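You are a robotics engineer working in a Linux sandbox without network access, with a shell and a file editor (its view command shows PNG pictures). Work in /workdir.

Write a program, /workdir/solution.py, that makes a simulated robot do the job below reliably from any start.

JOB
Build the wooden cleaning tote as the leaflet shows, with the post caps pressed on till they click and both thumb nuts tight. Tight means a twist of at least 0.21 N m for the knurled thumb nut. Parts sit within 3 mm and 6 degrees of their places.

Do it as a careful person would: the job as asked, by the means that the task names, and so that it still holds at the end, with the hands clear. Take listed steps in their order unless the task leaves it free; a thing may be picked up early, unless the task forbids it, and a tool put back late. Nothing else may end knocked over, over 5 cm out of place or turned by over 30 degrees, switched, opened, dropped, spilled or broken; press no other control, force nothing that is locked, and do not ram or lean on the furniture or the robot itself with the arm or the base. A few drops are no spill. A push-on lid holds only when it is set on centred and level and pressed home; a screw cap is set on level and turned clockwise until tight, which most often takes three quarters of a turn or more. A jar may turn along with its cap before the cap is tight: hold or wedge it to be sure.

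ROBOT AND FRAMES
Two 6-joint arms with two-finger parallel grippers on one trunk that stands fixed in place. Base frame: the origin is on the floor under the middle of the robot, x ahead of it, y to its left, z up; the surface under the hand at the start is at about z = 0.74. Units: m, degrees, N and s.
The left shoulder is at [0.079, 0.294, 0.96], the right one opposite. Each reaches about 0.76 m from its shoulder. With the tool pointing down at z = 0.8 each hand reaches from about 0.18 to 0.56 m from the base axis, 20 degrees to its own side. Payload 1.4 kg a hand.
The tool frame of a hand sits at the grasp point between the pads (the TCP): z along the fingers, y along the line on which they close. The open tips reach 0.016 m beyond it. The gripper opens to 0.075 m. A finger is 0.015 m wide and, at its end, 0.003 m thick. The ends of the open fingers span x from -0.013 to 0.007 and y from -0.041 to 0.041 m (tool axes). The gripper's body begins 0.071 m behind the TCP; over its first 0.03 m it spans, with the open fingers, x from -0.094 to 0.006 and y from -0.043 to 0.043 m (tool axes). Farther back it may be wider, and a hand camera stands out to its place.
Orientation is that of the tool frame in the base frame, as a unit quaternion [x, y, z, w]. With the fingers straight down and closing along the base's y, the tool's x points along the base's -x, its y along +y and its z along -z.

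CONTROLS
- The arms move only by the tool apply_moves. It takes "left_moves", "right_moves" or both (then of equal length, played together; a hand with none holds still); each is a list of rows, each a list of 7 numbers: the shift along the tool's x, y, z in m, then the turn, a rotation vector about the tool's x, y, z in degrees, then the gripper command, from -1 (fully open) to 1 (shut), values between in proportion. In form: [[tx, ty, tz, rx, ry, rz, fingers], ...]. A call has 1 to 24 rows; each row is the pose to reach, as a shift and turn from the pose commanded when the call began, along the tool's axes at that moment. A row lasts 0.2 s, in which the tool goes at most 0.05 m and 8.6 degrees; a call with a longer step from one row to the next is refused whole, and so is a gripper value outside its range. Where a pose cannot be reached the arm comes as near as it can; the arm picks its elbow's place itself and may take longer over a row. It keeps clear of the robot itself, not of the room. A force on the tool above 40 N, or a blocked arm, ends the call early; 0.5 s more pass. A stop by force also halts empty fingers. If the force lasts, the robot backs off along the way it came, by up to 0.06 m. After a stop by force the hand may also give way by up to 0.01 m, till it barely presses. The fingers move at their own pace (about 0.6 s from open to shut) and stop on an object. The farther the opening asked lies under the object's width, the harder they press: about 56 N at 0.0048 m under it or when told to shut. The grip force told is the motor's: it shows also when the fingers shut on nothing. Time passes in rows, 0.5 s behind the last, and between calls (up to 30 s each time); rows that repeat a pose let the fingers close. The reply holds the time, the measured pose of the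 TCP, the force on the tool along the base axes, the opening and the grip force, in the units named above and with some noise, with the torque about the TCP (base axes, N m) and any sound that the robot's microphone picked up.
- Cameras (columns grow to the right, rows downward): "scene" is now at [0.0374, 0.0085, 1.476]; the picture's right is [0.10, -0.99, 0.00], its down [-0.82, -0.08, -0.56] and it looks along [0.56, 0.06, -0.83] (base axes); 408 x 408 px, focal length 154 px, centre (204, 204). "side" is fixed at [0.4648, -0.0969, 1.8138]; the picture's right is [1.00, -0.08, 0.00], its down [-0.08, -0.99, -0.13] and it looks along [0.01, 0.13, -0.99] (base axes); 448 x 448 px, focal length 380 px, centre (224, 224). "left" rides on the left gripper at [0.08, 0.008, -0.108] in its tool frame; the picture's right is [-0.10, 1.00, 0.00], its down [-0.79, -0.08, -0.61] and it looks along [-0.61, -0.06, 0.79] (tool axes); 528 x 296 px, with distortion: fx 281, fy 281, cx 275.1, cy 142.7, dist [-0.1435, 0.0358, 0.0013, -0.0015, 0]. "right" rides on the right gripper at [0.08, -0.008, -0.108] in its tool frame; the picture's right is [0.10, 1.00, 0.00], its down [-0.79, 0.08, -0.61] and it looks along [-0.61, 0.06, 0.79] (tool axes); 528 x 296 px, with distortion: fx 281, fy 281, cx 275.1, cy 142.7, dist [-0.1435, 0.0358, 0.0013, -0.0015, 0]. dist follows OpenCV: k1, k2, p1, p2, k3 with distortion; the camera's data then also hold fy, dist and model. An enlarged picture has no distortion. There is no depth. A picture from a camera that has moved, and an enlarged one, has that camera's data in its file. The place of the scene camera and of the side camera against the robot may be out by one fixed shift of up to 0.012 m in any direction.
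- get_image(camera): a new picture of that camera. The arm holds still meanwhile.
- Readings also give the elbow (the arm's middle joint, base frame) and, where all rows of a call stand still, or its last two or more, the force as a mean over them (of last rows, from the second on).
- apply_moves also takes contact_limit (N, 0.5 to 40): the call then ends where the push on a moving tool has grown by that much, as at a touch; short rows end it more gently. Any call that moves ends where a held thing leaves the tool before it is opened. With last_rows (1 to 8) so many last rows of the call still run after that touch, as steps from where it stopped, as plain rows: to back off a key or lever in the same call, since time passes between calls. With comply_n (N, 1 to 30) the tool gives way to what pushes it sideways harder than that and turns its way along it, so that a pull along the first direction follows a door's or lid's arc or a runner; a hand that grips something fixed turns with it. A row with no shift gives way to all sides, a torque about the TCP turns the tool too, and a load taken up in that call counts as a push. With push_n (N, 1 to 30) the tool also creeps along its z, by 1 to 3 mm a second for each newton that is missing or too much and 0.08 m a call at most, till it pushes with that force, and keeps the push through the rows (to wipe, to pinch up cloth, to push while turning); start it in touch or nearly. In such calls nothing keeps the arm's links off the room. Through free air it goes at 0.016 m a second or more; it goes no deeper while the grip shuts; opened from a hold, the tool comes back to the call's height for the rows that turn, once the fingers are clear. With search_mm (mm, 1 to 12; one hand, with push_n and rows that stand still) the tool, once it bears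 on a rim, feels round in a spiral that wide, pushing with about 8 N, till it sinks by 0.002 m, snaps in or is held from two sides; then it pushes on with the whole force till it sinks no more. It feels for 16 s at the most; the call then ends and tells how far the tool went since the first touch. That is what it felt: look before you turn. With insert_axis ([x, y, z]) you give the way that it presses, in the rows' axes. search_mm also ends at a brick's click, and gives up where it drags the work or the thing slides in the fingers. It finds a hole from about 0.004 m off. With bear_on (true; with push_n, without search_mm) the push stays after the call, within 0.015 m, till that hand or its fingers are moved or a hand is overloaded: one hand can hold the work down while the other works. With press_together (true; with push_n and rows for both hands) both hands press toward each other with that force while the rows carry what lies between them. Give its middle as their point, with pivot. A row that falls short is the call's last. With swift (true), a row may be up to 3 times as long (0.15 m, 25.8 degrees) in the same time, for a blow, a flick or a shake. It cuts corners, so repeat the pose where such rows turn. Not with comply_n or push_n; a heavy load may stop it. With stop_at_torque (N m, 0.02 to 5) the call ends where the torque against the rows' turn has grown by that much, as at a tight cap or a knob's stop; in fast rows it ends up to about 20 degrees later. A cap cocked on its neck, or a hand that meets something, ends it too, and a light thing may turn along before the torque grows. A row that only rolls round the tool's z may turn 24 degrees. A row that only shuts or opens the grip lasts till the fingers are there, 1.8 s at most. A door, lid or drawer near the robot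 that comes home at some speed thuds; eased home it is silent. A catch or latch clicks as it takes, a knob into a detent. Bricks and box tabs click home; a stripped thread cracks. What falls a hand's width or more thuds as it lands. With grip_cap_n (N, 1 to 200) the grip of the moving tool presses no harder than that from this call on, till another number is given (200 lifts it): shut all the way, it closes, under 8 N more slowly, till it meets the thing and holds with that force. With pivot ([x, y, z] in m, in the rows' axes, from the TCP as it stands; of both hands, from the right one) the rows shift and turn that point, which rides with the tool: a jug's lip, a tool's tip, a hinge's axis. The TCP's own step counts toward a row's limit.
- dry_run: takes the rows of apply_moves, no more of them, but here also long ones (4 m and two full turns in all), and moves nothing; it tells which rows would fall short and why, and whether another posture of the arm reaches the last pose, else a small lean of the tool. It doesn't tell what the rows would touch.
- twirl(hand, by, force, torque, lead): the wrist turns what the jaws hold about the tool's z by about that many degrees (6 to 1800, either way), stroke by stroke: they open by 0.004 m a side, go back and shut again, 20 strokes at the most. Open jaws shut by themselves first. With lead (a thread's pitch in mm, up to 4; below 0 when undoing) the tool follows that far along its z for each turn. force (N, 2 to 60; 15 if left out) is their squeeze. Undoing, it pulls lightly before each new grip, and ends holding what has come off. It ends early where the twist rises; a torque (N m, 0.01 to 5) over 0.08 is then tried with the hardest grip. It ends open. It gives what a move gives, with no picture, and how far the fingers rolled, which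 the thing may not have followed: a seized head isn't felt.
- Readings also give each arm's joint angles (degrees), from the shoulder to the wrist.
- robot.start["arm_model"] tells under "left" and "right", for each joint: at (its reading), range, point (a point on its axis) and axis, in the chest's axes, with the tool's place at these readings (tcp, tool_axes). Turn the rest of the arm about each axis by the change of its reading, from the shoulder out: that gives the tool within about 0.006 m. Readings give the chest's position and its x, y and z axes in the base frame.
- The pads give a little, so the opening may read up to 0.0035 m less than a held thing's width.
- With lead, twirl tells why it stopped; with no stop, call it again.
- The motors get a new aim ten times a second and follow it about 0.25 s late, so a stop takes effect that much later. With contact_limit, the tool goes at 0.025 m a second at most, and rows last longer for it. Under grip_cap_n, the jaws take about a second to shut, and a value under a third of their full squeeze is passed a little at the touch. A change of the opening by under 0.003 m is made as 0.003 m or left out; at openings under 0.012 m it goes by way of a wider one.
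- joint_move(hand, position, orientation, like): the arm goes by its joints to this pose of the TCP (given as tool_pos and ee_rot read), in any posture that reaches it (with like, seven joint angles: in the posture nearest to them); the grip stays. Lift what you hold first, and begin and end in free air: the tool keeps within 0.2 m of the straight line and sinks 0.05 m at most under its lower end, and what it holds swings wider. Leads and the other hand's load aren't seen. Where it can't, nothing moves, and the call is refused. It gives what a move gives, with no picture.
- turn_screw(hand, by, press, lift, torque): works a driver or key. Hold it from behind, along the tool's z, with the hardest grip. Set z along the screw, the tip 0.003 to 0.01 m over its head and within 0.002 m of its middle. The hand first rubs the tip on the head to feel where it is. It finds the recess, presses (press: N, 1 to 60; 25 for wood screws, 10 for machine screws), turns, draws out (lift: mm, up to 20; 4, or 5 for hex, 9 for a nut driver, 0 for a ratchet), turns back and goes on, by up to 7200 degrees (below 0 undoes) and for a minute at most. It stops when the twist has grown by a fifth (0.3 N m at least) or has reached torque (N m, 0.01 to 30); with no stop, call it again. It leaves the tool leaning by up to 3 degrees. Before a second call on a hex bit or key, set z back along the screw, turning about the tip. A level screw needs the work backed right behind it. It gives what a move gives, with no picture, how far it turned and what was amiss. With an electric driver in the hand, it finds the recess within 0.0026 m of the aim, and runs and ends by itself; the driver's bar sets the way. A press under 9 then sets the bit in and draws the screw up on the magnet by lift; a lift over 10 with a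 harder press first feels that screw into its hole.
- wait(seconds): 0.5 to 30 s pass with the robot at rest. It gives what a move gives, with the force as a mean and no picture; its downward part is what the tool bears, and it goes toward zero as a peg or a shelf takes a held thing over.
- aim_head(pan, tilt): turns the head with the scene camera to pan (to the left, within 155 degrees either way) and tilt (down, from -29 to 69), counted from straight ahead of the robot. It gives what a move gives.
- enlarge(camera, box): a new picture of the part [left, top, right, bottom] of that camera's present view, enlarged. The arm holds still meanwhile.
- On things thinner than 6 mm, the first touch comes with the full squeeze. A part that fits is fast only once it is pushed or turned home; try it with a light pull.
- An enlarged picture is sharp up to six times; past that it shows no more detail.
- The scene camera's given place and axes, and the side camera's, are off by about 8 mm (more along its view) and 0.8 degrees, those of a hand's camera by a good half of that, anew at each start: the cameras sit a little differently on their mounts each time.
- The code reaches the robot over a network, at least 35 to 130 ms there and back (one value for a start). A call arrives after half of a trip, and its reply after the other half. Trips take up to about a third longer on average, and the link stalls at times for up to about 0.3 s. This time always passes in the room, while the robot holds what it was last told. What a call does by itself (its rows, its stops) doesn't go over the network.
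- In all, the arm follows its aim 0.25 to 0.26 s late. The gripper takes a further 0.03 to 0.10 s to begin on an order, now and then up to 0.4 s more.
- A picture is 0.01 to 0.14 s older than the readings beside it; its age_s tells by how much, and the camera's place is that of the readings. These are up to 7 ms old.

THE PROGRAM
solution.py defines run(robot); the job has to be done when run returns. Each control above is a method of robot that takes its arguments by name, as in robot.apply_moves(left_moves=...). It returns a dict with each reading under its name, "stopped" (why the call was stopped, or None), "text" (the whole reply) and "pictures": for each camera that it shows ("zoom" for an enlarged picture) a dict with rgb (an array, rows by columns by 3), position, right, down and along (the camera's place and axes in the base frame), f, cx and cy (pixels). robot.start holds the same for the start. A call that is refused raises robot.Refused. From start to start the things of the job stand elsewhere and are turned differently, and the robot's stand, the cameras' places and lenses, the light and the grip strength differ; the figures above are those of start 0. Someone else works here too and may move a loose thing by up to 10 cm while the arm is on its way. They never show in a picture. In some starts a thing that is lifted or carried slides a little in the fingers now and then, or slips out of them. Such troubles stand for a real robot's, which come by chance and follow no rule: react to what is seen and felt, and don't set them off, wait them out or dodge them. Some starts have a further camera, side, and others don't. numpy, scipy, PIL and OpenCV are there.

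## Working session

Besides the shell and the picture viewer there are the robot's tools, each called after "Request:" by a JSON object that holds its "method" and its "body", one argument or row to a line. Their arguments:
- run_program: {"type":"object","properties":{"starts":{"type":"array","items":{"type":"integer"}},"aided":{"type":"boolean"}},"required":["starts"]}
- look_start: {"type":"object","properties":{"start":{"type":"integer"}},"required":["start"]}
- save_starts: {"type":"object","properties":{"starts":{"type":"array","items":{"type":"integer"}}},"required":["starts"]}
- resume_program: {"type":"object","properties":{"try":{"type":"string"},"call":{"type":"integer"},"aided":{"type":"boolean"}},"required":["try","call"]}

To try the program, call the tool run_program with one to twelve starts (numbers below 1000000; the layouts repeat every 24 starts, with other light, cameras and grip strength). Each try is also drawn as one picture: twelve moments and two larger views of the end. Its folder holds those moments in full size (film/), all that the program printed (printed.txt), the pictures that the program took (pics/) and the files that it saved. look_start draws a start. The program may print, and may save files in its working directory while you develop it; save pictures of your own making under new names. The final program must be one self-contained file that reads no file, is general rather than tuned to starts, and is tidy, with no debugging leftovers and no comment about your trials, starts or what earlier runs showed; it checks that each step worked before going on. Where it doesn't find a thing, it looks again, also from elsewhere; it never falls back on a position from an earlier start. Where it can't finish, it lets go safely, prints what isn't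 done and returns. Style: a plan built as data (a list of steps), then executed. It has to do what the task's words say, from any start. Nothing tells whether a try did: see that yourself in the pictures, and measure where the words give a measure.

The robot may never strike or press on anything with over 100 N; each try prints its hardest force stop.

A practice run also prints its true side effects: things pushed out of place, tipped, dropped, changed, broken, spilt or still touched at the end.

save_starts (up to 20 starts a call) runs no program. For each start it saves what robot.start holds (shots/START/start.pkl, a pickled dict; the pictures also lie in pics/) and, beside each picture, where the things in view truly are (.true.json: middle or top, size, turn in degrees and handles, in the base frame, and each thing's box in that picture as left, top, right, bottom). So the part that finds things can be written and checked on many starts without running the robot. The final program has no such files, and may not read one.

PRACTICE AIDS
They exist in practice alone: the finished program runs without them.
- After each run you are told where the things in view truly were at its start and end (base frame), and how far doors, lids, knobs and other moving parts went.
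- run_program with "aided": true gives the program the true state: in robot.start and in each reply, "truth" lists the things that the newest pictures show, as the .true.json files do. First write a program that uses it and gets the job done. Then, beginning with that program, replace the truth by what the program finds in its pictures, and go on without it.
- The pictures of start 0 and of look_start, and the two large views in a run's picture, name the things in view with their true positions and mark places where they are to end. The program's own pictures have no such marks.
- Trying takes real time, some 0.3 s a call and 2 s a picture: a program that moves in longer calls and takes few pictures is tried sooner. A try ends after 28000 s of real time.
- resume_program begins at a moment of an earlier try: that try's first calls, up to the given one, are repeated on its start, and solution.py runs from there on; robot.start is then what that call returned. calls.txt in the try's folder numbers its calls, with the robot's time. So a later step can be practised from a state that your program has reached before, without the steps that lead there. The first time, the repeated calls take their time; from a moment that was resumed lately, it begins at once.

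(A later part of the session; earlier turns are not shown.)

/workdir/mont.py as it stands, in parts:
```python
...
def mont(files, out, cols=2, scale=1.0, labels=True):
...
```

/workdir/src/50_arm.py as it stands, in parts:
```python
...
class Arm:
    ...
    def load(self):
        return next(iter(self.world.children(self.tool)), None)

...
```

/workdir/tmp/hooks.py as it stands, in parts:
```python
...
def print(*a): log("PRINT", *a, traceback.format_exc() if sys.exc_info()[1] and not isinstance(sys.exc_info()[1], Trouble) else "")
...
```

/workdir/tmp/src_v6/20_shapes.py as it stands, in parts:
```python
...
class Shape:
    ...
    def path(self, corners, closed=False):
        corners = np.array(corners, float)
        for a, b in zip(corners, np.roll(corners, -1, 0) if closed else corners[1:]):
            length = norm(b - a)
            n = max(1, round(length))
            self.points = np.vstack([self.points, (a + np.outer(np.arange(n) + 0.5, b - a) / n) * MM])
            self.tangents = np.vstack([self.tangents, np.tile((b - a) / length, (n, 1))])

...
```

Request:
{"method": "run_program", "body": {
  "starts": [64,66,67,68,69,70,71,78,84,85,86,113],
  "aided": false
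}}

```text
start 64: the program ran to its end; ended at 1731 s after 1118 calls; force stops 0; side effects: none; picture: runs/031_start64/film.png
truly, at the start (base frame, m): tote base middle [0.499, 0.042, 0.834], turned -92.0 degrees; grooved post middle [0.316, -0.246, 0.78], turned 115.0 degrees; grooved post middle [0.645, 0.118, 0.78], turned 12.0 degrees; grooved post middle [0.37, -0.226, 0.78], turned -76.0 degrees; grooved post middle [0.432, -0.271, 0.78], turned -100.0 degrees; tote panel middle [0.448, 0.286, 0.783], turned -98.0 degrees; tote panel middle [0.515, 0.276, 0.783], turned -98.0 degrees; tote panel middle [0.549, 0.271, 0.783], turned -98.0 degrees; tote panel middle [0.65, 0.256, 0.783], turned -98.0 degrees; tote panel middle [0.482, 0.281, 0.783], turned -98.0 degrees; tote panel middle [0.616, 0.261, 0.783], turned -98.0 degrees; tote panel middle [0.583, 0.266, 0.783], turned -98.0 degrees; handle bar middle [0.317, 0.184, 0.747], turned 4.0 degrees; post cap middle [0.46, -0.345, 0.751], turned 85.0 degrees; post cap middle [0.526, -0.252, 0.751], turned -170.0 degrees; post cap middle [0.56, -0.324, 0.751], turned -47.0 degrees
truly, at the end (base frame, m): tote base middle [0.372, 0.079, 0.834], turned -93.0 degrees; grooved post middle [0.312, -0.029, 0.79], turned 87.0 degrees; grooved post middle [0.323, 0.192, 0.79], turned -93.0 degrees; grooved post middle [0.421, -0.034, 0.79], turned -1.0 degrees; grooved post middle [0.432, 0.186, 0.79], turned -3.0 degrees; tote panel middle [0.424, 0.021, 0.792], turned 87.0 degrees; tote panel middle [0.43, 0.131, 0.792], turned -93.0 degrees; tote panel middle [0.32, 0.136, 0.792], turned 87.0 degrees; tote panel middle [0.314, 0.026, 0.792], turned -93.0 degrees; tote panel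 middle [0.366, -0.032, 0.792], turned 177.0 degrees; tote panel middle [0.378, 0.189, 0.792], turned -3.0 degrees; tote panel middle [0.373, 0.079, 0.792], turned 177.0 degrees; handle bar middle [0.372, 0.079, 0.912], turned 87.0 degrees; post cap middle [0.433, 0.186, 0.841], turned 136.0 degrees; post cap middle [0.312, -0.028, 0.841], turned 157.0 degrees; post cap middle [0.323, 0.191, 0.841], turned 117.0 degrees
The thumb nut 1 bears 0.48 N m.
The thumb nut 2 bears 0.46 N m.
The tote is built.

start 66: the program ran to its end; ended at 1785 s after 1130 calls; force stops 0; side effects: none; picture: runs/031_start66/film.png
truly, at the start (base frame, m): tote base middle [0.518, 0.178, 0.834], turned -94.0 degrees; grooved post middle [0.552, -0.239, 0.78], turned 16.0 degrees; grooved post middle [0.348, -0.054, 0.78], turned 134.0 degrees; grooved post middle [0.551, -0.33, 0.78], turned -112.0 degrees; grooved post middle [0.451, -0.076, 0.78], turned -144.0 degrees; tote panel middle [0.429, 0.406, 0.783], turned -90.0 degrees; tote panel middle [0.497, 0.407, 0.783], turned -90.0 degrees; tote panel middle [0.531, 0.407, 0.783], turned -90.0 degrees; tote panel middle [0.633, 0.408, 0.783], turned -90.0 degrees; tote panel middle [0.463, 0.406, 0.783], turned -90.0 degrees; tote panel middle [0.599, 0.407, 0.783], turned -90.0 degrees; tote panel middle [0.565, 0.407, 0.783], turned -90.0 degrees; handle bar middle [0.339, 0.266, 0.747], turned 25.0 degrees; post cap middle [0.599, -0.172, 0.751], turned 10.0 degrees; post cap middle [0.311, -0.214, 0.751], turned 176.0 degrees; post cap middle [0.509, -0.06, 0.751], turned -50.0 degrees
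truly, at the end (base frame, m): tote base middle [0.359, 0.162, 0.834], turned -94.0 degrees; grooved post middle [0.296, 0.057, 0.79], turned -95.0 degrees; grooved post middle [0.313, 0.276, 0.79], turned -4.0 degrees; grooved post middle [0.405, 0.048, 0.79], turned -93.0 degrees; grooved post middle [0.422, 0.267, 0.79], turned -94.0 degrees; tote panel middle [0.3, 0.112, 0.792], turned 86.0 degrees; tote panel middle [0.418, 0.212, 0.792], turned -94.0 degrees; tote panel middle [0.309, 0.221, 0.792], turned -95.0 degrees; tote panel middle [0.409, 0.103, 0.792], turned -95.0 degrees; tote panel middle [0.368, 0.271, 0.792], turned 176.0 degrees; tote panel middle [0.351, 0.053, 0.792], turned 175.0 degrees; tote panel middle [0.359, 0.162, 0.792], turned 176.0 degrees; handle bar middle [0.359, 0.162, 0.912], turned 86.0 degrees; post cap middle [0.295, 0.057, 0.841], turned -10.0 degrees; post cap middle [0.312, 0.276, 0.841], turned 95.0 degrees; post cap middle [0.422, 0.267, 0.841], turned -101.0 degrees
The thumb nut 1 bears 0.44 N m.
The thumb nut 2 bears 0.43 N m.
The tote is built.

start 67: the program ran to its end; ended at 1746 s after 1144 calls; force stops 0; side effects: none; picture: runs/031_start67/film.png
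truly, at the start (base frame, m): tote base middle [0.663, 0.061, 0.834], turned -177.0 degrees; grooved post middle [0.5, -0.272, 0.78], turned -10.0 degrees; grooved post middle [0.353, -0.127, 0.78], turned 73.0 degrees; grooved post middle [0.485, -0.224, 0.78], turned 163.0 degrees; grooved post middle [0.401, -0.386, 0.78], turned 75.0 degrees; tote panel middle [0.406, 0.273, 0.783], turned -79.0 degrees; tote panel middle [0.472, 0.286, 0.783], turned -79.0 degrees; tote panel middle [0.506, 0.293, 0.783], turned -79.0 degrees; tote panel middle [0.606, 0.313, 0.783], turned -79.0 degrees; tote panel middle [0.439, 0.279, 0.783], turned -79.0 degrees; tote panel middle [0.572, 0.306, 0.783], turned -79.0 degrees; tote panel middle [0.539, 0.299, 0.783], turned -79.0 degrees; handle bar middle [0.411, 0.082, 0.747], turned -170.0 degrees; post cap middle [0.333, -0.398, 0.751], turned 117.0 degrees; post cap middle [0.446, -0.501, 0.751], turned 134.0 degrees; post cap middle [0.367, -0.058, 0.751], turned 21.0 degrees
truly, at the end (base frame, m): tote base middle [0.331, 0.032, 0.834], turned 90.0 degrees; grooved post middle [0.386, 0.142, 0.79], turned 180.0 degrees; grooved post middle [0.386, -0.078, 0.79], turned 90.0 degrees; grooved post middle [0.275, -0.078, 0.79], turned -180.0 degrees; grooved post middle [0.276, 0.143, 0.79], turned 90.0 degrees; tote panel middle [0.276, -0.022, 0.792], turned -90.0 degrees; tote panel middle [0.276, 0.087, 0.792], turned -90.0 degrees; tote panel middle [0.386, 0.087, 0.792], turned -90.0 degrees; tote panel middle [0.385, -0.023, 0.792], turned -90.0 degrees; tote panel middle [0.331, -0.078, 0.792], turned 0.0 degrees; tote panel middle [0.331, 0.142, 0.792], turned 0.0 degrees; tote panel middle [0.33, 0.033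, 0.792], turned 0.0 degrees; handle bar middle [0.33, 0.033, 0.912], turned -90.0 degrees; post cap middle [0.275, -0.077, 0.841], turned 88.0 degrees; post cap middle [0.276, 0.143, 0.841], turned -47.0 degrees; post cap middle [0.385, -0.078, 0.841], turned -9.0 degrees
set the base within reach: the base has to be gripped anew
screw on the thumb nut 1: the nut does not run down its stud
The thumb nut 1 bears 0.54 N m.
The thumb nut 2 bears 0.46 N m.
The tote is built.

start 68: the program ran to its end; ended at 1834 s after 1139 calls; force stops 0; side effects: none; picture: runs/031_start68/film.png
truly, at the start (base frame, m): tote base middle [0.442, 0.118, 0.834], turned -164.0 degrees; grooved post middle [0.263, -0.426, 0.78], turned -44.0 degrees; grooved post middle [0.456, -0.238, 0.78], turned 51.0 degrees; grooved post middle [0.234, -0.204, 0.78], turned 45.0 degrees; grooved post middle [0.462, -0.395, 0.78], turned 137.0 degrees; tote panel middle [0.366, 0.3, 0.783], turned -63.0 degrees; tote panel middle [0.427, 0.331, 0.783], turned -63.0 degrees; tote panel middle [0.457, 0.346, 0.783], turned -63.0 degrees; tote panel middle [0.549, 0.392, 0.783], turned -63.0 degrees; tote panel middle [0.397, 0.315, 0.783], turned -63.0 degrees; tote panel middle [0.518, 0.376, 0.783], turned -63.0 degrees; tote panel middle [0.488, 0.361, 0.783], turned -63.0 degrees; handle bar middle [0.367, -0.099, 0.747], turned 34.0 degrees; post cap middle [0.213, -0.059, 0.751], turned 2.0 degrees; post cap middle [0.47, -0.08, 0.751], turned 175.0 degrees; post cap middle [0.307, -0.352, 0.751], turned 6.0 degrees
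truly, at the end (base frame, m): tote base middle [0.369, 0.099, 0.834], turned -125.0 degrees; grooved post middle [0.261, 0.04, 0.79], turned 145.0 degrees; grooved post middle [0.477, 0.157, 0.79], turned -123.0 degrees; grooved post middle [0.386, 0.22, 0.79], turned 55.0 degrees; grooved post middle [0.351, -0.022, 0.79], turned 146.0 degrees; tote panel middle [0.292, 0.085, 0.792], turned -125.0 degrees; tote panel middle [0.355, 0.175, 0.792], turned 55.0 degrees; tote panel middle [0.445, 0.112, 0.792], turned 55.0 degrees; tote panel middle [0.383, 0.023, 0.792], turned 55.0 degrees; tote panel middle [0.431, 0.189, 0.792], turned -35.0 degrees; tote panel middle [0.305, 0.009, 0.792], turned -35.0 degrees; tote panel middle [0.369, 0.099, 0.792], turned -35.0 degrees; handle bar middle [0.368, 0.099, 0.912], turned 55.0 degrees; post cap middle [0.351, -0.023, 0.841], turned -33.0 degrees; post cap middle [0.386, 0.22, 0.841], turned 51.0 degrees; post cap middle [0.476, 0.158, 0.841], turned -164.0 degrees
set the base within reach: the base sticks
put in the corner post 2: the post stands otherwise than was thought
The thumb nut 1 bears 0.43 N m.
The thumb nut 2 bears 0.43 N m.
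The tote is built.

start 69: the program ran to its end; ended at 1803 s after 1204 calls; force stops 0; side effects: none; picture: runs/031_start69/film.png
truly, at the start (base frame, m): tote base middle [0.514, 0.082, 0.834], turned 102.0 degrees; grooved post middle [0.443, -0.296, 0.78], turned -63.0 degrees; grooved post middle [0.708, 0.07, 0.78], turned -134.0 degrees; grooved post middle [0.573, -0.271, 0.78], turned 76.0 degrees; grooved post middle [0.55, -0.418, 0.78], turned 161.0 degrees; tote panel middle [0.394, 0.336, 0.783], turned -79.0 degrees; tote panel middle [0.461, 0.349, 0.783], turned -79.0 degrees; tote panel middle [0.494, 0.356, 0.783], turned -79.0 degrees; tote panel middle [0.594, 0.376, 0.783], turned -79.0 degrees; tote panel middle [0.427, 0.342, 0.783], turned -79.0 degrees; tote panel middle [0.561, 0.369, 0.783], turned -79.0 degrees; tote panel middle [0.527, 0.362, 0.783], turned -79.0 degrees; handle bar middle [0.364, 0.045, 0.747], turned 166.0 degrees; post cap middle [0.463, -0.212, 0.751], turned 146.0 degrees; post cap middle [0.618, -0.44, 0.751], turned 60.0 degrees; post cap middle [0.562, -0.124, 0.751], turned -111.0 degrees
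truly, at the end (base frame, m): tote base middle [0.361, 0.083, 0.834], turned 86.0 degrees; grooved post middle [0.409, -0.029, 0.79], turned -4.0 degrees; grooved post middle [0.313, 0.197, 0.79], turned 176.0 degrees; grooved post middle [0.423, 0.19, 0.79], turned 176.0 degrees; grooved post middle [0.3, -0.022, 0.79], turned 177.0 degrees; tote panel middle [0.419, 0.136, 0.792], turned -94.0 degrees; tote panel middle [0.413, 0.025, 0.792], turned -94.0 degrees; tote panel middle [0.309, 0.141, 0.792], turned 86.0 degrees; tote panel middle [0.303, 0.032, 0.792], turned 87.0 degrees; tote panel middle [0.354, -0.026, 0.792], turned -3.0 degrees; tote panel middle [0.368, 0.193, 0.792], turned -3.0 degrees; tote panel middle [0.361, 0.084, 0.792], turned 176.0 degrees; handle bar middle [0.361, 0.084, 0.912], turned -94.0 degrees; post cap middle [0.299, -0.023, 0.841], turned 158.0 degrees; post cap middle [0.313, 0.197, 0.841], turned -48.0 degrees; post cap middle [0.423, 0.19, 0.841], turned 141.0 degrees
screw on the thumb nut 1: something has been moved
screw on the thumb nut 1: the nut is hard to make out
screw on the thumb nut 1: the nut is hard to make out
screw on the thumb nut 1: the nut does not run down its stud
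The thumb nut 1 bears 0.45 N m.
The thumb nut 2 bears 0.43 N m.
The tote is built.

start 70: the program ran to its end; ended at 1734 s after 1124 calls; force stops 0; side effects: none; picture: runs/031_start70/film.png
truly, at the start (base frame, m): tote base middle [0.482, 0.034, 0.834], turned -83.0 degrees; grooved post middle [0.24, 0.074, 0.78], turned -13.0 degrees; grooved post middle [0.372, -0.259, 0.78], turned 165.0 degrees; grooved post middle [0.265, -0.056, 0.78], turned 94.0 degrees; grooved post middle [0.281, -0.234, 0.78], turned -52.0 degrees; tote panel middle [0.445, 0.326, 0.783], turned -111.0 degrees; tote panel middle [0.509, 0.302, 0.783], turned -111.0 degrees; tote panel middle [0.541, 0.29, 0.783], turned -111.0 degrees; tote panel middle [0.636, 0.255, 0.783], turned -111.0 degrees; tote panel middle [0.477, 0.314, 0.783], turned -111.0 degrees; tote panel middle [0.604, 0.267, 0.783], turned -111.0 degrees; tote panel middle [0.573, 0.279, 0.783], turned -111.0 degrees; handle bar middle [0.341, 0.089, 0.747], turned 176.0 degrees; post cap middle [0.323, -0.358, 0.751], turned 176.0 degrees; post cap middle [0.456, -0.331, 0.751], turned -144.0 degrees; post cap middle [0.277, -0.157, 0.751], turned 3.0 degrees
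truly, at the end (base frame, m): tote base middle [0.379, 0.099, 0.834], turned -114.0 degrees; grooved post middle [0.283, 0.021, 0.79], turned -114.0 degrees; grooved post middle [0.372, 0.222, 0.79], turned 156.0 degrees; grooved post middle [0.384, -0.023, 0.79], turned 68.0 degrees; grooved post middle [0.473, 0.177, 0.79], turned 156.0 degrees; tote panel middle [0.451, 0.127, 0.792], turned -114.0 degrees; tote panel middle [0.306, 0.071, 0.792], turned 66.0 degrees; tote panel middle [0.406, 0.027, 0.792], turned 66.0 degrees; tote panel middle [0.351, 0.172, 0.792], turned 66.0 degrees; tote panel middle [0.333, -0.001, 0.792], turned 156.0 degrees; tote panel middle [0.423, 0.199, 0.792], turned 156.0 degrees; tote panel middle [0.378, 0.099, 0.792], turned 156.0 degrees; handle bar middle [0.379, 0.099, 0.912], turned 66.0 degrees; post cap middle [0.473, 0.178, 0.841], turned -73.0 degrees; post cap middle [0.373, 0.222, 0.841], turned -18.0 degrees; post cap middle [0.384, -0.024, 0.841], turned 39.0 degrees
set the base within reach: something has been moved
The thumb nut 1 bears 0.50 N m.
The thumb nut 2 bears 0.43 N m.
The tote is built.

start 71: the program ran to its end; ended at 1745 s after 1076 calls; force stops 0; side effects: none; picture: runs/031_start71/film.png
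truly, at the start (base frame, m): tote base middle [0.478, 0.121, 0.834], turned 82.0 degrees; grooved post middle [0.516, -0.299, 0.78], turned -179.0 degrees; grooved post middle [0.533, -0.184, 0.78], turned -123.0 degrees; grooved post middle [0.499, -0.064, 0.78], turned 12.0 degrees; grooved post middle [0.474, -0.329, 0.78], turned 106.0 degrees; tote panel middle [0.281, 0.38, 0.783], turned -100.0 degrees; tote panel middle [0.348, 0.368, 0.783], turned -100.0 degrees; tote panel middle [0.381, 0.362, 0.783], turned -100.0 degrees; tote panel middle [0.482, 0.344, 0.783], turned -100.0 degrees; tote panel middle [0.315, 0.374, 0.783], turned -100.0 degrees; tote panel middle [0.448, 0.35, 0.783], turned -100.0 degrees; tote panel middle [0.415, 0.356, 0.783], turned -100.0 degrees; handle bar middle [0.295, -0.014, 0.747], turned 111.0 degrees; post cap middle [0.566, -0.423, 0.751], turned -20.0 degrees; post cap middle [0.43, -0.116, 0.751], turned 62.0 degrees; post cap middle [0.256, -0.211, 0.751], turned 76.0 degrees
truly, at the end (base frame, m): tote base middle [0.395, 0.118, 0.834], turned 68.0 degrees; grooved post middle [0.386, 0.24, 0.79], turned -23.0 degrees; grooved post middle [0.403, -0.005, 0.79], turned -22.0 degrees; grooved post middle [0.487, 0.199, 0.79], turned 69.0 degrees; grooved post middle [0.302, 0.037, 0.79], turned 66.0 degrees; tote panel middle [0.365, 0.189, 0.792], turned -112.0 degrees; tote panel middle [0.323, 0.088, 0.792], turned 68.0 degrees; tote panel middle [0.424, 0.047, 0.792], turned 67.0 degrees; tote panel middle [0.466, 0.148, 0.792], turned -112.0 degrees; tote panel middle [0.436, 0.219, 0.792], turned 158.0 degrees; tote panel middle [0.352, 0.016, 0.792], turned 158.0 degrees; tote panel middle [0.394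, 0.118, 0.792], turned 158.0 degrees; handle bar middle [0.394, 0.118, 0.912], turned -112.0 degrees; post cap middle [0.386, 0.241, 0.841], turned 48.0 degrees; post cap middle [0.404, -0.005, 0.841], turned -170.0 degrees; post cap middle [0.302, 0.037, 0.841], turned -6.0 degrees
The thumb nut 1 bears 0.43 N m.
The thumb nut 2 bears 0.47 N m.
The tote is built.

start 78: the program ran to its end; ended at 1692 s after 1099 calls; force stops 0; side effects: none; picture: runs/031_start78/film.png
truly, at the start (base frame, m): tote base middle [0.411, 0.065, 0.834], turned 91.0 degrees; grooved post middle [0.24, -0.094, 0.78], turned 67.0 degrees; grooved post middle [0.397, -0.15, 0.78], turned -76.0 degrees; grooved post middle [0.48, -0.214, 0.78], turned 70.0 degrees; grooved post middle [0.264, -0.146, 0.78], turned -64.0 degrees; tote panel middle [0.302, 0.358, 0.783], turned -100.0 degrees; tote panel middle [0.369, 0.346, 0.783], turned -100.0 degrees; tote panel middle [0.402, 0.34, 0.783], turned -100.0 degrees; tote panel middle [0.503, 0.323, 0.783], turned -100.0 degrees; tote panel middle [0.335, 0.352, 0.783], turned -100.0 degrees; tote panel middle [0.469, 0.328, 0.783], turned -100.0 degrees; tote panel middle [0.436, 0.334, 0.783], turned -100.0 degrees; handle bar middle [0.26, 0.051, 0.747], turned -21.0 degrees; post cap middle [0.187, -0.088, 0.751], turned -24.0 degrees; post cap middle [0.494, -0.405, 0.751], turned -136.0 degrees; post cap middle [0.43, -0.21, 0.751], turned 166.0 degrees
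truly, at the end (base frame, m): tote base middle [0.394, 0.116, 0.834], turned 76.0 degrees; grooved post middle [0.313, 0.023, 0.79], turned -14.0 degrees; grooved post middle [0.42, -0.004, 0.79], turned -104.0 degrees; grooved post middle [0.368, 0.236, 0.79], turned 165.0 degrees; grooved post middle [0.474, 0.209, 0.79], turned 166.0 degrees; tote panel middle [0.355, 0.183, 0.792], turned -104.0 degrees; tote panel middle [0.461, 0.156, 0.792], turned -104.0 degrees; tote panel middle [0.433, 0.049, 0.792], turned 76.0 degrees; tote panel middle [0.327, 0.077, 0.792], turned 75.0 degrees; tote panel middle [0.421, 0.222, 0.792], turned 166.0 degrees; tote panel middle [0.366, 0.01, 0.792], turned 166.0 degrees; tote panel middle [0.394, 0.117, 0.792], turned 166.0 degrees; handle bar middle [0.394, 0.116, 0.912], turned -104.0 degrees; post cap middle [0.368, 0.236, 0.841], turned 51.0 degrees; post cap middle [0.474, 0.209, 0.841], turned -89.0 degrees; post cap middle [0.42, -0.004, 0.841], turned -44.0 degrees
press on the post cap 4: the cap is not as it was seen before
The thumb nut 1 bears 0.46 N m.
The thumb nut 2 bears 0.44 N m.
The tote is built.

start 84: the program ran to its end; ended at 1723 s after 1101 calls; force stops 0; side effects: none; picture: runs/031_start84/film.png
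truly, at the start (base frame, m): tote base middle [0.64, 0.066, 0.834], turned -178.0 degrees; grooved post middle [0.421, 0.057, 0.78], turned -137.0 degrees; grooved post middle [0.371, -0.123, 0.78], turned 112.0 degrees; grooved post middle [0.447, -0.238, 0.78], turned 111.0 degrees; grooved post middle [0.288, -0.123, 0.78], turned 74.0 degrees; tote panel middle [0.364, 0.32, 0.783], turned -84.0 degrees; tote panel middle [0.432, 0.327, 0.783], turned -84.0 degrees; tote panel middle [0.466, 0.33, 0.783], turned -84.0 degrees; tote panel middle [0.567, 0.34, 0.783], turned -84.0 degrees; tote panel middle [0.398, 0.324, 0.783], turned -84.0 degrees; tote panel middle [0.533, 0.337, 0.783], turned -84.0 degrees; tote panel middle [0.5, 0.334, 0.783], turned -84.0 degrees; handle bar middle [0.407, 0.154, 0.747], turned 99.0 degrees; post cap middle [0.451, -0.055, 0.751], turned -151.0 degrees; post cap middle [0.533, -0.203, 0.751], turned -92.0 degrees; post cap middle [0.287, -0.284, 0.751], turned -13.0 degrees
truly, at the end (base frame, m): tote base middle [0.405, 0.177, 0.834], turned -178.0 degrees; grooved post middle [0.513, 0.236, 0.79], turned 2.0 degrees; grooved post middle [0.517, 0.126, 0.79], turned 93.0 degrees; grooved post middle [0.298, 0.118, 0.79], turned -87.0 degrees; grooved post middle [0.294, 0.228, 0.79], turned 92.0 degrees; tote panel middle [0.462, 0.124, 0.792], turned 2.0 degrees; tote panel middle [0.352, 0.121, 0.792], turned 2.0 degrees; tote panel middle [0.349, 0.23, 0.792], turned -178.0 degrees; tote panel middle [0.458, 0.234, 0.792], turned -178.0 degrees; tote panel middle [0.296, 0.174, 0.792], turned 92.0 degrees; tote panel middle [0.515, 0.181, 0.792], turned -88.0 degrees; tote panel middle [0.405, 0.177, 0.792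], turned 92.0 degrees; handle bar middle [0.405, 0.177, 0.912], turned 2.0 degrees; post cap middle [0.513, 0.236, 0.841], turned 166.0 degrees; post cap middle [0.297, 0.119, 0.841], turned 16.0 degrees; post cap middle [0.517, 0.126, 0.841], turned -74.0 degrees
put in the blue end panel 2: the panel does not go in
press on the post cap 2: something has been moved
The thumb nut 1 bears 0.46 N m.
The thumb nut 2 bears 0.47 N m.
The tote is built.

start 85: the program ran to its end; ended at 861 s after 417 calls; force stops 0; side effects: none; picture: runs/031_start85/film.png
truly, at the start (base frame, m): tote base middle [0.324, 0.115, 0.834], turned -92.0 degrees; grooved post middle [0.295, -0.147, 0.78], turned 55.0 degrees; grooved post middle [0.341, -0.268, 0.78], turned 140.0 degrees; grooved post middle [0.207, -0.225, 0.78], turned -89.0 degrees; grooved post middle [0.414, -0.36, 0.78], turned -147.0 degrees; tote panel middle [0.28, 0.428, 0.783], turned -93.0 degrees; tote panel middle [0.348, 0.425, 0.783], turned -93.0 degrees; tote panel middle [0.382, 0.423, 0.783], turned -93.0 degrees; tote panel middle [0.484, 0.418, 0.783], turned -93.0 degrees; tote panel middle [0.314, 0.427, 0.783], turned -93.0 degrees; tote panel middle [0.45, 0.42, 0.783], turned -93.0 degrees; tote panel middle [0.416, 0.422, 0.783], turned -93.0 degrees; handle bar middle [0.238, 0.324, 0.747], turned 94.0 degrees; post cap middle [0.195, -0.042, 0.751], turned 46.0 degrees; post cap middle [0.353, -0.077, 0.751], turned -117.0 degrees; post cap middle [0.295, -0.09, 0.751], turned -148.0 degrees
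truly, at the end (base frame, m): tote base middle [0.324, 0.115, 0.834], turned -92.0 degrees; grooved post middle [0.375, 0.003, 0.79], turned 89.0 degrees; grooved post middle [0.265, 0.007, 0.79], turned 178.0 degrees; grooved post middle [0.382, 0.223, 0.79], turned -92.0 degrees; grooved post middle [0.273, 0.226, 0.79], turned 178.0 degrees; tote panel middle [0.28, 0.428, 0.783], turned -93.0 degrees; tote panel middle [0.348, 0.425, 0.783], turned -93.0 degrees; tote panel middle [0.382, 0.423, 0.783], turned -93.0 degrees; tote panel middle [0.484, 0.418, 0.783], turned -93.0 degrees; tote panel middle [0.314, 0.427, 0.783], turned -93.0 degrees; tote panel middle [0.45, 0.42, 0.783], turned -93.0 degrees; tote panel middle [0.416, 0.422, 0.783], turned -93.0 degrees; handle bar middle [0.238, 0.324, 0.747], turned 94.0 degrees; post cap middle [0.195, -0.042, 0.751], turned 46.0 degrees; post cap middle [0.353, -0.077, 0.751], turned -117.0 degrees; post cap middle [0.295, -0.09, 0.751], turned -148.0 degrees
lay out the parts that the tote would hem in: the nut is not as it was seen before
lay out the parts that the tote would hem in: the nut is not as it was seen before
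lay out the parts that the tote would hem in: the nut is not as it was seen before
lay out the parts that the tote would hem in: the nut is not as it was seen before
lay out the parts that the tote would hem in: the nut is not as it was seen before
lay out the parts that the tote would hem in: the nut is not as it was seen before
lay out the parts that the tote would hem in: the nut is not as it was seen before
lay out the parts that the tote would hem in: the nut is not as it was seen before
lay out the parts that the tote would hem in: the nut is not as it was seen before
lay out the parts that the tote would hem in: the nut is not as it was seen before
lay out the parts that the tote would hem in: the nut is not as it was seen before
lay out the parts that the tote would hem in: the nut is not as it was seen before
Not done: lay out the parts that the tote would hem in; put in the yellow divider; put in the white side panel 1; put in the white side panel 2; put in the white side panel 3; put in the white side panel 4; put in the blue end panel 1; put in the blue end panel 2; press on the post cap 1; press on the post cap 2; press on the post cap 3; press on the post cap 4; lay on the handle bar; screw on the thumb nut 1; screw on the thumb nut 2; put the rack back; take the hands clear

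start 86: the program ran to its end; ended at 1805 s after 1127 calls; force stops 0; side effects: none; picture: runs/031_start86/film.png
truly, at the start (base frame, m): tote base middle [0.485, 0.099, 0.834], turned -93.0 degrees; grooved post middle [0.418, -0.233, 0.78], turned -162.0 degrees; grooved post middle [0.408, -0.083, 0.78], turned 146.0 degrees; grooved post middle [0.419, -0.144, 0.78], turned -102.0 degrees; grooved post middle [0.493, -0.23, 0.78], turned -80.0 degrees; tote panel middle [0.388, 0.337, 0.783], turned -75.0 degrees; tote panel middle [0.454, 0.355, 0.783], turned -75.0 degrees; tote panel middle [0.487, 0.363, 0.783], turned -75.0 degrees; tote panel middle [0.585, 0.39, 0.783], turned -75.0 degrees; tote panel middle [0.421, 0.346, 0.783], turned -75.0 degrees; tote panel middle [0.552, 0.381, 0.783], turned -75.0 degrees; tote panel middle [0.52, 0.372, 0.783], turned -75.0 degrees; handle bar middle [0.289, 0.025, 0.747], turned 140.0 degrees; post cap middle [0.545, -0.127, 0.751], turned -96.0 degrees; post cap middle [0.486, -0.071, 0.751], turned 68.0 degrees; post cap middle [0.257, -0.093, 0.751], turned 4.0 degrees
truly, at the end (base frame, m): tote base middle [0.36, 0.103, 0.834], turned -94.0 degrees; grooved post middle [0.424, 0.208, 0.79], turned -95.0 degrees; grooved post middle [0.406, -0.011, 0.79], turned 87.0 degrees; grooved post middle [0.296, -0.003, 0.79], turned -95.0 degrees; grooved post middle [0.314, 0.216, 0.79], turned -5.0 degrees; tote panel middle [0.411, 0.044, 0.792], turned -95.0 degrees; tote panel middle [0.419, 0.153, 0.792], turned -94.0 degrees; tote panel middle [0.31, 0.161, 0.792], turned 86.0 degrees; tote panel middle [0.301, 0.052, 0.792], turned 85.0 degrees; tote panel middle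 [0.351, -0.008, 0.792], turned -5.0 degrees; tote panel middle [0.368, 0.212, 0.792], turned -4.0 degrees; tote panel middle [0.36, 0.102, 0.792], turned -5.0 degrees; handle bar middle [0.36, 0.102, 0.912], turned 86.0 degrees; post cap middle [0.314, 0.217, 0.841], turned -56.0 degrees; post cap middle [0.406, -0.011, 0.841], turned -100.0 degrees; post cap middle [0.423, 0.208, 0.841], turned 90.0 degrees
The thumb nut 1 bears 0.44 N m.
The thumb nut 2 bears 0.43 N m.
The tote is built.

start 113: the program ran to its end; ended at 1718 s after 1111 calls; force stops 0; side effects: none; picture: runs/031_start113/film.png
truly, at the start (base frame, m): tote base middle [0.472, 0.1, 0.834], turned 87.0 degrees; grooved post middle [0.631, 0.08, 0.78], turned -101.0 degrees; grooved post middle [0.439, -0.283, 0.78], turned -54.0 degrees; grooved post middle [0.478, -0.11, 0.78], turned -6.0 degrees; grooved post middle [0.354, -0.408, 0.78], turned 105.0 degrees; tote panel middle [0.37, 0.3, 0.783], turned -73.0 degrees; tote panel middle [0.435, 0.32, 0.783], turned -73.0 degrees; tote panel middle [0.468, 0.33, 0.783], turned -73.0 degrees; tote panel middle [0.565, 0.36, 0.783], turned -73.0 degrees; tote panel middle [0.403, 0.31, 0.783], turned -73.0 degrees; tote panel middle [0.533, 0.35, 0.783], turned -73.0 degrees; tote panel middle [0.5, 0.34, 0.783], turned -73.0 degrees; handle bar middle [0.312, 0.071, 0.747], turned 42.0 degrees; post cap middle [0.353, -0.314, 0.751], turned 160.0 degrees; post cap middle [0.449, -0.182, 0.751], turned -17.0 degrees; post cap middle [0.378, -0.139, 0.751], turned 120.0 degrees
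truly, at the end (base frame, m): tote base middle [0.334, 0.06, 0.834], turned 85.0 degrees; grooved post middle [0.289, 0.174, 0.79], turned -5.0 degrees; grooved post middle [0.379, -0.054, 0.79], turned -94.0 degrees; grooved post middle [0.398, 0.164, 0.79], turned -5.0 degrees; grooved post middle [0.27, -0.045, 0.79], turned 85.0 degrees; tote panel middle [0.384, 0.001, 0.792], turned -95.0 degrees; tote panel middle [0.394, 0.109, 0.792], turned -95.0 degrees; tote panel middle [0.285, 0.119, 0.792], turned -95.0 degrees; tote panel middle [0.275, 0.01, 0.792], turned 85.0 degrees; tote panel middle [0.324, -0.05, 0.792], turned -5.0 degrees; tote panel middle [0.343, 0.169, 0.792], turned -5.0 degrees; tote panel middle [0.334, 0.06, 0.792], turned -5.0 degrees; handle bar middle [0.334, 0.06, 0.912], turned 85.0 degrees; post cap middle [0.398, 0.165, 0.841], turned 66.0 degrees; post cap middle [0.27, -0.045, 0.841], turned -7.0 degrees; post cap middle [0.38, -0.054, 0.841], turned 85.0 degrees
The thumb nut 1 bears 0.44 N m.
The thumb nut 2 bears 0.54 N m.
The tote is built.
```

View /workdir/runs/031_start85/film.png

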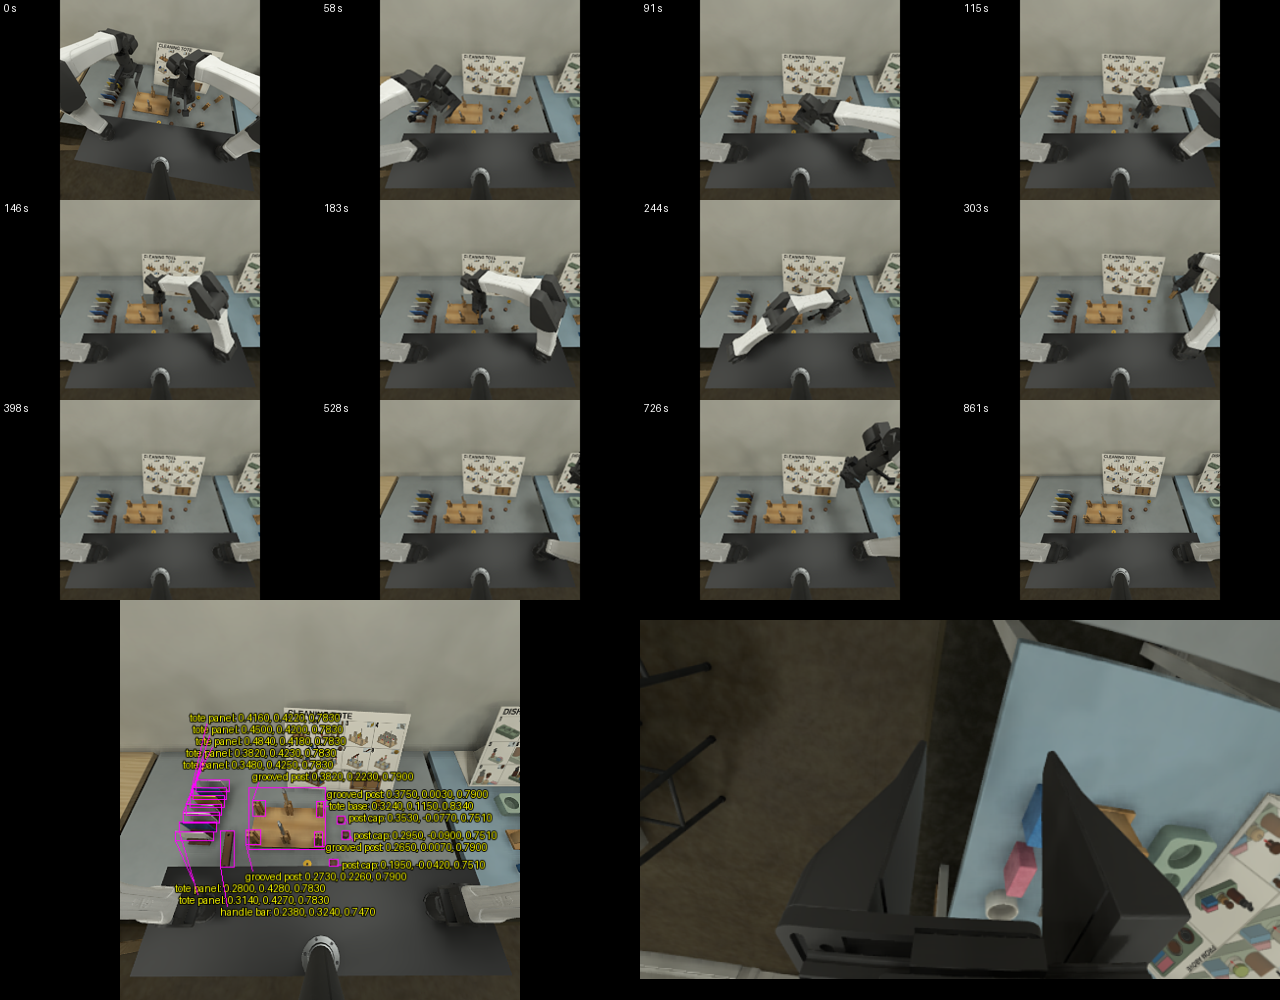

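```bash
cd /workdir; cp -r src tmp/src_v7; cp solution.py tmp/solution_031.py; ls runs/031_start85; ls runs/031_start85/pics | grep png | wc -l; sed -n 225,300p runs/031_start85/calls.txt | cut -c1-150
```

```text
calls.txt
film
film.png
pics
printed.txt
solution.py
184
225 356.6 s apply_moves
226 357.4 s apply_moves
227 358.2 s apply_moves
228 359.0 s apply_moves
229 359.8 s apply_moves
230 360.6 s apply_moves
231 362.0 s apply_moves
232 363.5 s apply_moves
233 364.9 s apply_moves
234 366.3 s apply_moves
235 367.8 s apply_moves
236 369.2 s apply_moves
237 370.6 s apply_moves
238 372.0 s apply_moves
239 372.8 s apply_moves
240 373.8 s apply_moves
241 375.9 s apply_moves
242 376.0 s enlarge
243 397.8 s apply_moves
244 403.6 s apply_moves
245 408.2 s apply_moves
246 408.3 s get_image
247 408.9 s enlarge
248 411.0 s apply_moves
249 416.5 s apply_moves
250 419.5 s apply_moves
251 419.6 s enlarge
252 419.7 s enlarge
253 419.8 s enlarge
254 419.9 s enlarge
255 420.2 s enlarge
256 420.3 s enlarge
257 420.4 s enlarge
258 420.6 s enlarge
259 446.6 s apply_moves
260 450.7 s apply_moves
261 450.7 s get_image
262 451.4 s enlarge
263 453.5 s apply_moves
264 459.0 s apply_moves
265 462.0 s apply_moves
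266 462.1 s enlarge
267 462.2 s enlarge
268 462.4 s enlarge
269 462.5 s enlarge
270 462.6 s enlarge
271 462.7 s enlarge
272 462.8 s enlarge
273 462.9 s enlarge
274 486.8 s apply_moves
275 492.0 s apply_moves
276 492.1 s get_image
277 492.5 s enlarge
278 494.5 s apply_moves
279 500.0 s apply_moves
280 503.1 s apply_moves
281 503.2 s enlarge
282 503.3 s enlarge
283 503.4 s enlarge
284 503.5 s enlarge
285 503.6 s enlarge
286 503.7 s enlarge
287 503.8 s enlarge
288 503.9 s enlarge
289 528.2 s apply_moves
290 533.6 s apply_moves
291 535.4 s apply_moves
292 535.5 s get_image
293 536.0 s enlarge
294 538.0 s apply_moves
295 543.5 s apply_moves
296 547.5 s apply_moves
297 547.6 s enlarge
298 547.7 s enlarge
299 547.8 s enlarge
300 547.9 s enlarge
```

```bash
cd /workdir/runs/031_start85; ls pics/*.png | sed -n '1,200p' | tr '\n' ' ' | sed 's/pics\///g; s/.png//g' | cut -c1-2500; echo; python3 - <<'E'
import json,glob
import numpy as np
fs=sorted(glob.glob('pics/*.json'))
for f in fs:
    d=json.load(open(f))
    if 'right.json' in f or 'left.json' in f:
        n=int(f.split('/')[1].split('_')[0])
        if n>60: print(f, np.round(d['position'],3), np.round(d['along'],2))
E
```

```text
000_left 000_right 000_scene 000_side 005_zoom 006_zoom 007_zoom 008_zoom 009_zoom 010_zoom 011_zoom 012_zoom 016_zoom 018_zoom 020_left 021_left 025_left 028_left 030_left 033_left 041_zoom 043_zoom 046_right 047_right 049_right 052_right 055_right 059_right 062_right 063_zoom 071_zoom 073_zoom 076_right 077_zoom 080_zoom 107_zoom 110_right 111_zoom 116_zoom 119_zoom 121_right 122_zoom 125_zoom 145_zoom 148_right 149_zoom 154_zoom 156_zoom 159_zoom 165_zoom 171_left 172_zoom 182_zoom 184_zoom 187_left 188_zoom 192_zoom 211_zoom 216_right 217_zoom 222_zoom 224_zoom 228_zoom 234_zoom 240_left 241_zoom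 247_zoom 249_zoom 252_left 253_zoom 256_zoom 275_zoom 280_right 281_zoom 286_zoom 287_zoom 288_zoom 289_zoom 290_zoom 291_zoom 292_zoom 293_zoom 297_right 298_zoom 302_zoom 303_zoom 304_zoom 305_zoom 306_zoom 307_zoom 308_zoom 309_zoom 313_right 314_zoom 318_zoom 319_zoom 320_zoom 321_zoom 322_zoom 323_zoom 324_zoom 325_zoom 330_right 331_zoom 335_zoom 336_zoom 337_zoom 338_zoom 339_zoom 340_zoom 341_zoom 342_zoom 346_right 347_zoom 351_zoom 352_zoom 353_zoom 354_zoom 355_zoom 356_zoom 357_zoom 358_zoom 362_right 363_zoom 367_zoom 368_zoom 369_zoom 370_zoom 371_zoom 372_zoom 373_zoom 374_zoom 378_right 379_zoom 383_zoom 384_zoom 385_zoom 386_zoom 387_zoom 388_zoom 389_zoom 390_zoom 394_right 395_zoom 399_zoom 400_zoom 401_zoom 402_zoom 403_zoom 404_zoom 405_zoom 406_zoom 410_right 411_zoom 415_zoom 416_zoom 417_zoom 418_zoom 419_zoom 420_zoom 421_zoom 422_zoom 427_right 428_zoom 432_zoom 433_zoom 434_zoom 435_zoom 436_zoom 437_zoom 438_zoom 439_zoom 443_right 444_zoom 448_zoom 449_zoom 450_zoom 451_zoom 452_zoom 453_zoom 454_zoom 455_zoom 458_right 459_zoom 

pics/062_right.json [ 0.205 -0.096  0.942] [ 0.63 -0.43 -0.65]
pics/076_right.json [ 0.278 -0.008  1.02 ] [ 0.76 -0.01 -0.65]
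pics/110_right.json [ 0.279 -0.222  0.969] [ 0.46 -0.33 -0.82]
pics/121_right.json [ 0.196 -0.006  1.044] [ 0.57  0.01 -0.82]
pics/148_right.json [ 0.129 -0.234  0.972] [ 0.55  0.07 -0.84]
pics/171_left.json [ 0.231 -0.063  0.949] [ 0.37 -0.7  -0.61]
pics/187_left.json [0.388 0.332 1.013] [-0.08 -0.79 -0.61]
pics/216_right.json [ 0.365 -0.299  0.971] [ 0.34 -0.45 -0.83]
pics/240_left.json [ 0.478 -0.034  0.979] [-0.37 -0.16 -0.92]
pics/252_left.json [0.219 0.228 1.057] [ 0.39 -0.04 -0.92]
pics/280_right.json [ 0.326 -0.021  0.841] [-0.89  0.43 -0.15]
pics/297_right.json [ 0.328 -0.024  0.84 ] [-0.89  0.44 -0.15]
pics/313_right.json [ 0.326 -0.029  0.835] [-0.89  0.43 -0.16]
pics/330_right.json [ 0.327 -0.024  0.84 ] [-0.89  0.43 -0.16]
pics/346_right.json [ 0.324 -0.024  0.838] [-0.89  0.42 -0.16]
pics/362_right.json [ 0.33  -0.029  0.836] [-0.89  0.43 -0.17]
pics/378_right.json [ 0.328 -0.026  0.84 ] [-0.89  0.43 -0.16]
pics/394_right.json [ 0.33  -0.027  0.839] [-0.89  0.43 -0.17]
pics/410_right.json [ 0.324 -0.024  0.843] [-0.89  0.43 -0.16]
pics/427_right.json [ 0.327 -0.024  0.836] [-0.89  0.42 -0.16]
pics/443_right.json [ 0.325 -0.025  0.84 ] [-0.89  0.43 -0.16]
pics/458_right.json [ 0.327 -0.026  0.836] [-0.89  0.42 -0.16]
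```

```bash
cd /workdir; P=runs/031_start85/pics; python3 mont.py tmp/m.png 3 1 $P/280_right.png $P/281_zoom.png $P/297_right.png $P/298_zoom.png $P/313_right.png $P/314_zoom.png $P/287_zoom.png $P/291_zoom.png $P/292_zoom.png; cat mont.py
```

```text
import sys, cv2, numpy as np
def mont(files, out, cols=2, scale=1.0, labels=True):
    ims=[]
    for f in files:
        im=cv2.imread(f) if isinstance(f,str) else f
        if im is None: continue
        im=cv2.resize(im,None,fx=scale,fy=scale,interpolation=cv2.INTER_CUBIC if scale>1 else cv2.INTER_AREA)
        if labels and isinstance(f,str): cv2.putText(im,'/'.join(f.split('/')[-3:])[-34:],(2,12),0,0.4,(0,255,255),1)
        ims.append(im)
    h=max(i.shape[0] for i in ims); w=max(i.shape[1] for i in ims)
    rows=(len(ims)+cols-1)//cols
    M=np.zeros((rows*h,cols*w,3),np.uint8)
    for k,i in enumerate(ims):
        r,c=divmod(k,cols); M[r*h:r*h+i.shape[0],c*w:c*w+i.shape[1]]=i
    cv2.imwrite(out,M)
if __name__=='__main__':
    mont(sys.argv[4:],sys.argv[1],int(sys.argv[2]),float(sys.argv[3]))
```

View /workdir/tmp/m.png

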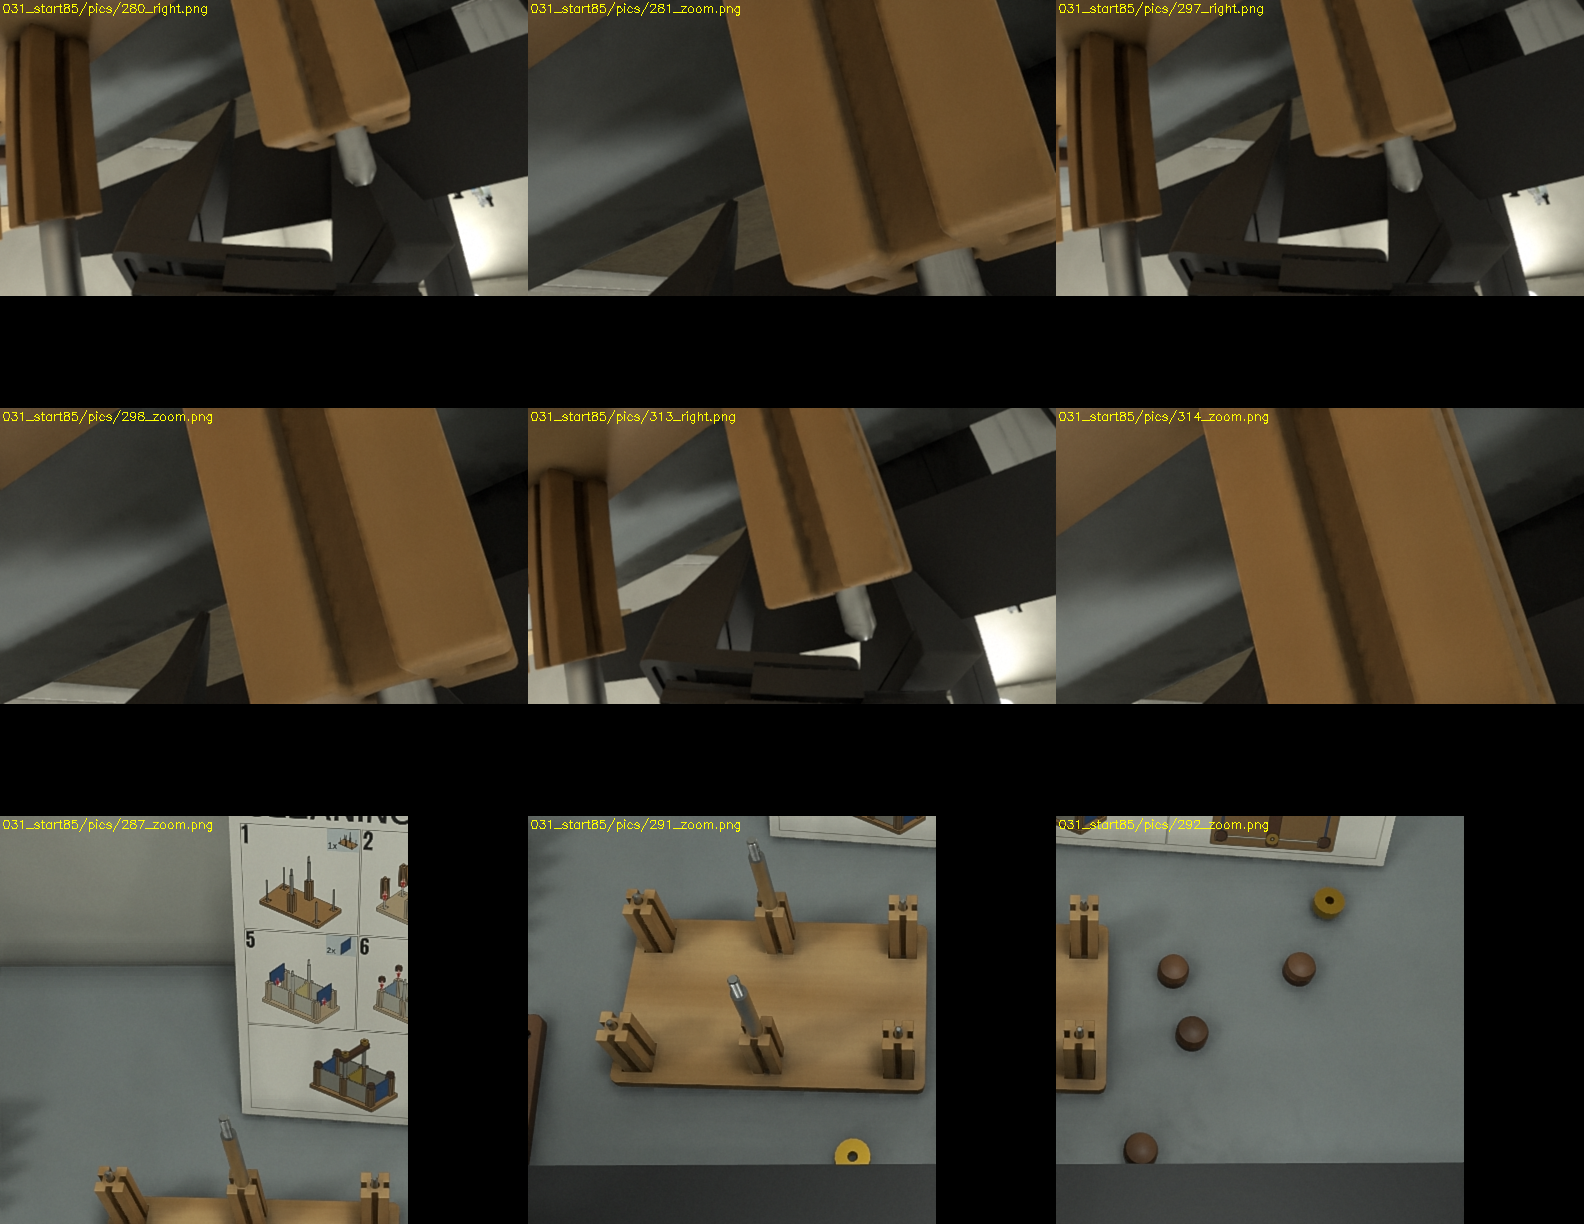

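```bash
cd /workdir; cat > tmp/ends.py <<'E'
import sys,glob,cv2
sys.path.insert(0,'/workdir')
from mont import mont
ims=[]
for d in sorted(glob.glob('/workdir/runs/%s_start*'%sys.argv[1])):
    im=cv2.imread(sorted(glob.glob(d+'/film/11_*.png'))[0]); h,w=im.shape[:2]
    c=im[int(.36*h):int(.62*h),int(.27*w):int(.59*w)]
    c=cv2.resize(c,(400,325),interpolation=cv2.INTER_CUBIC); cv2.putText(c,d.split('_')[-1],(3,15),0,.5,(0,255,255),1); ims.append(c)
mont(ims,'/workdir/tmp/m.png',4,1.0,False)
E
python3 tmp/ends.py 031; ls runs/031_start67/film
```

```text
00_0s.png
01_81s.png
02_123s.png
03_204s.png
04_282s.png
05_437s.png
06_608s.png
07_882s.png
08_1032s.png
09_1278s.png
10_1492s.png
11_1746s.png
```

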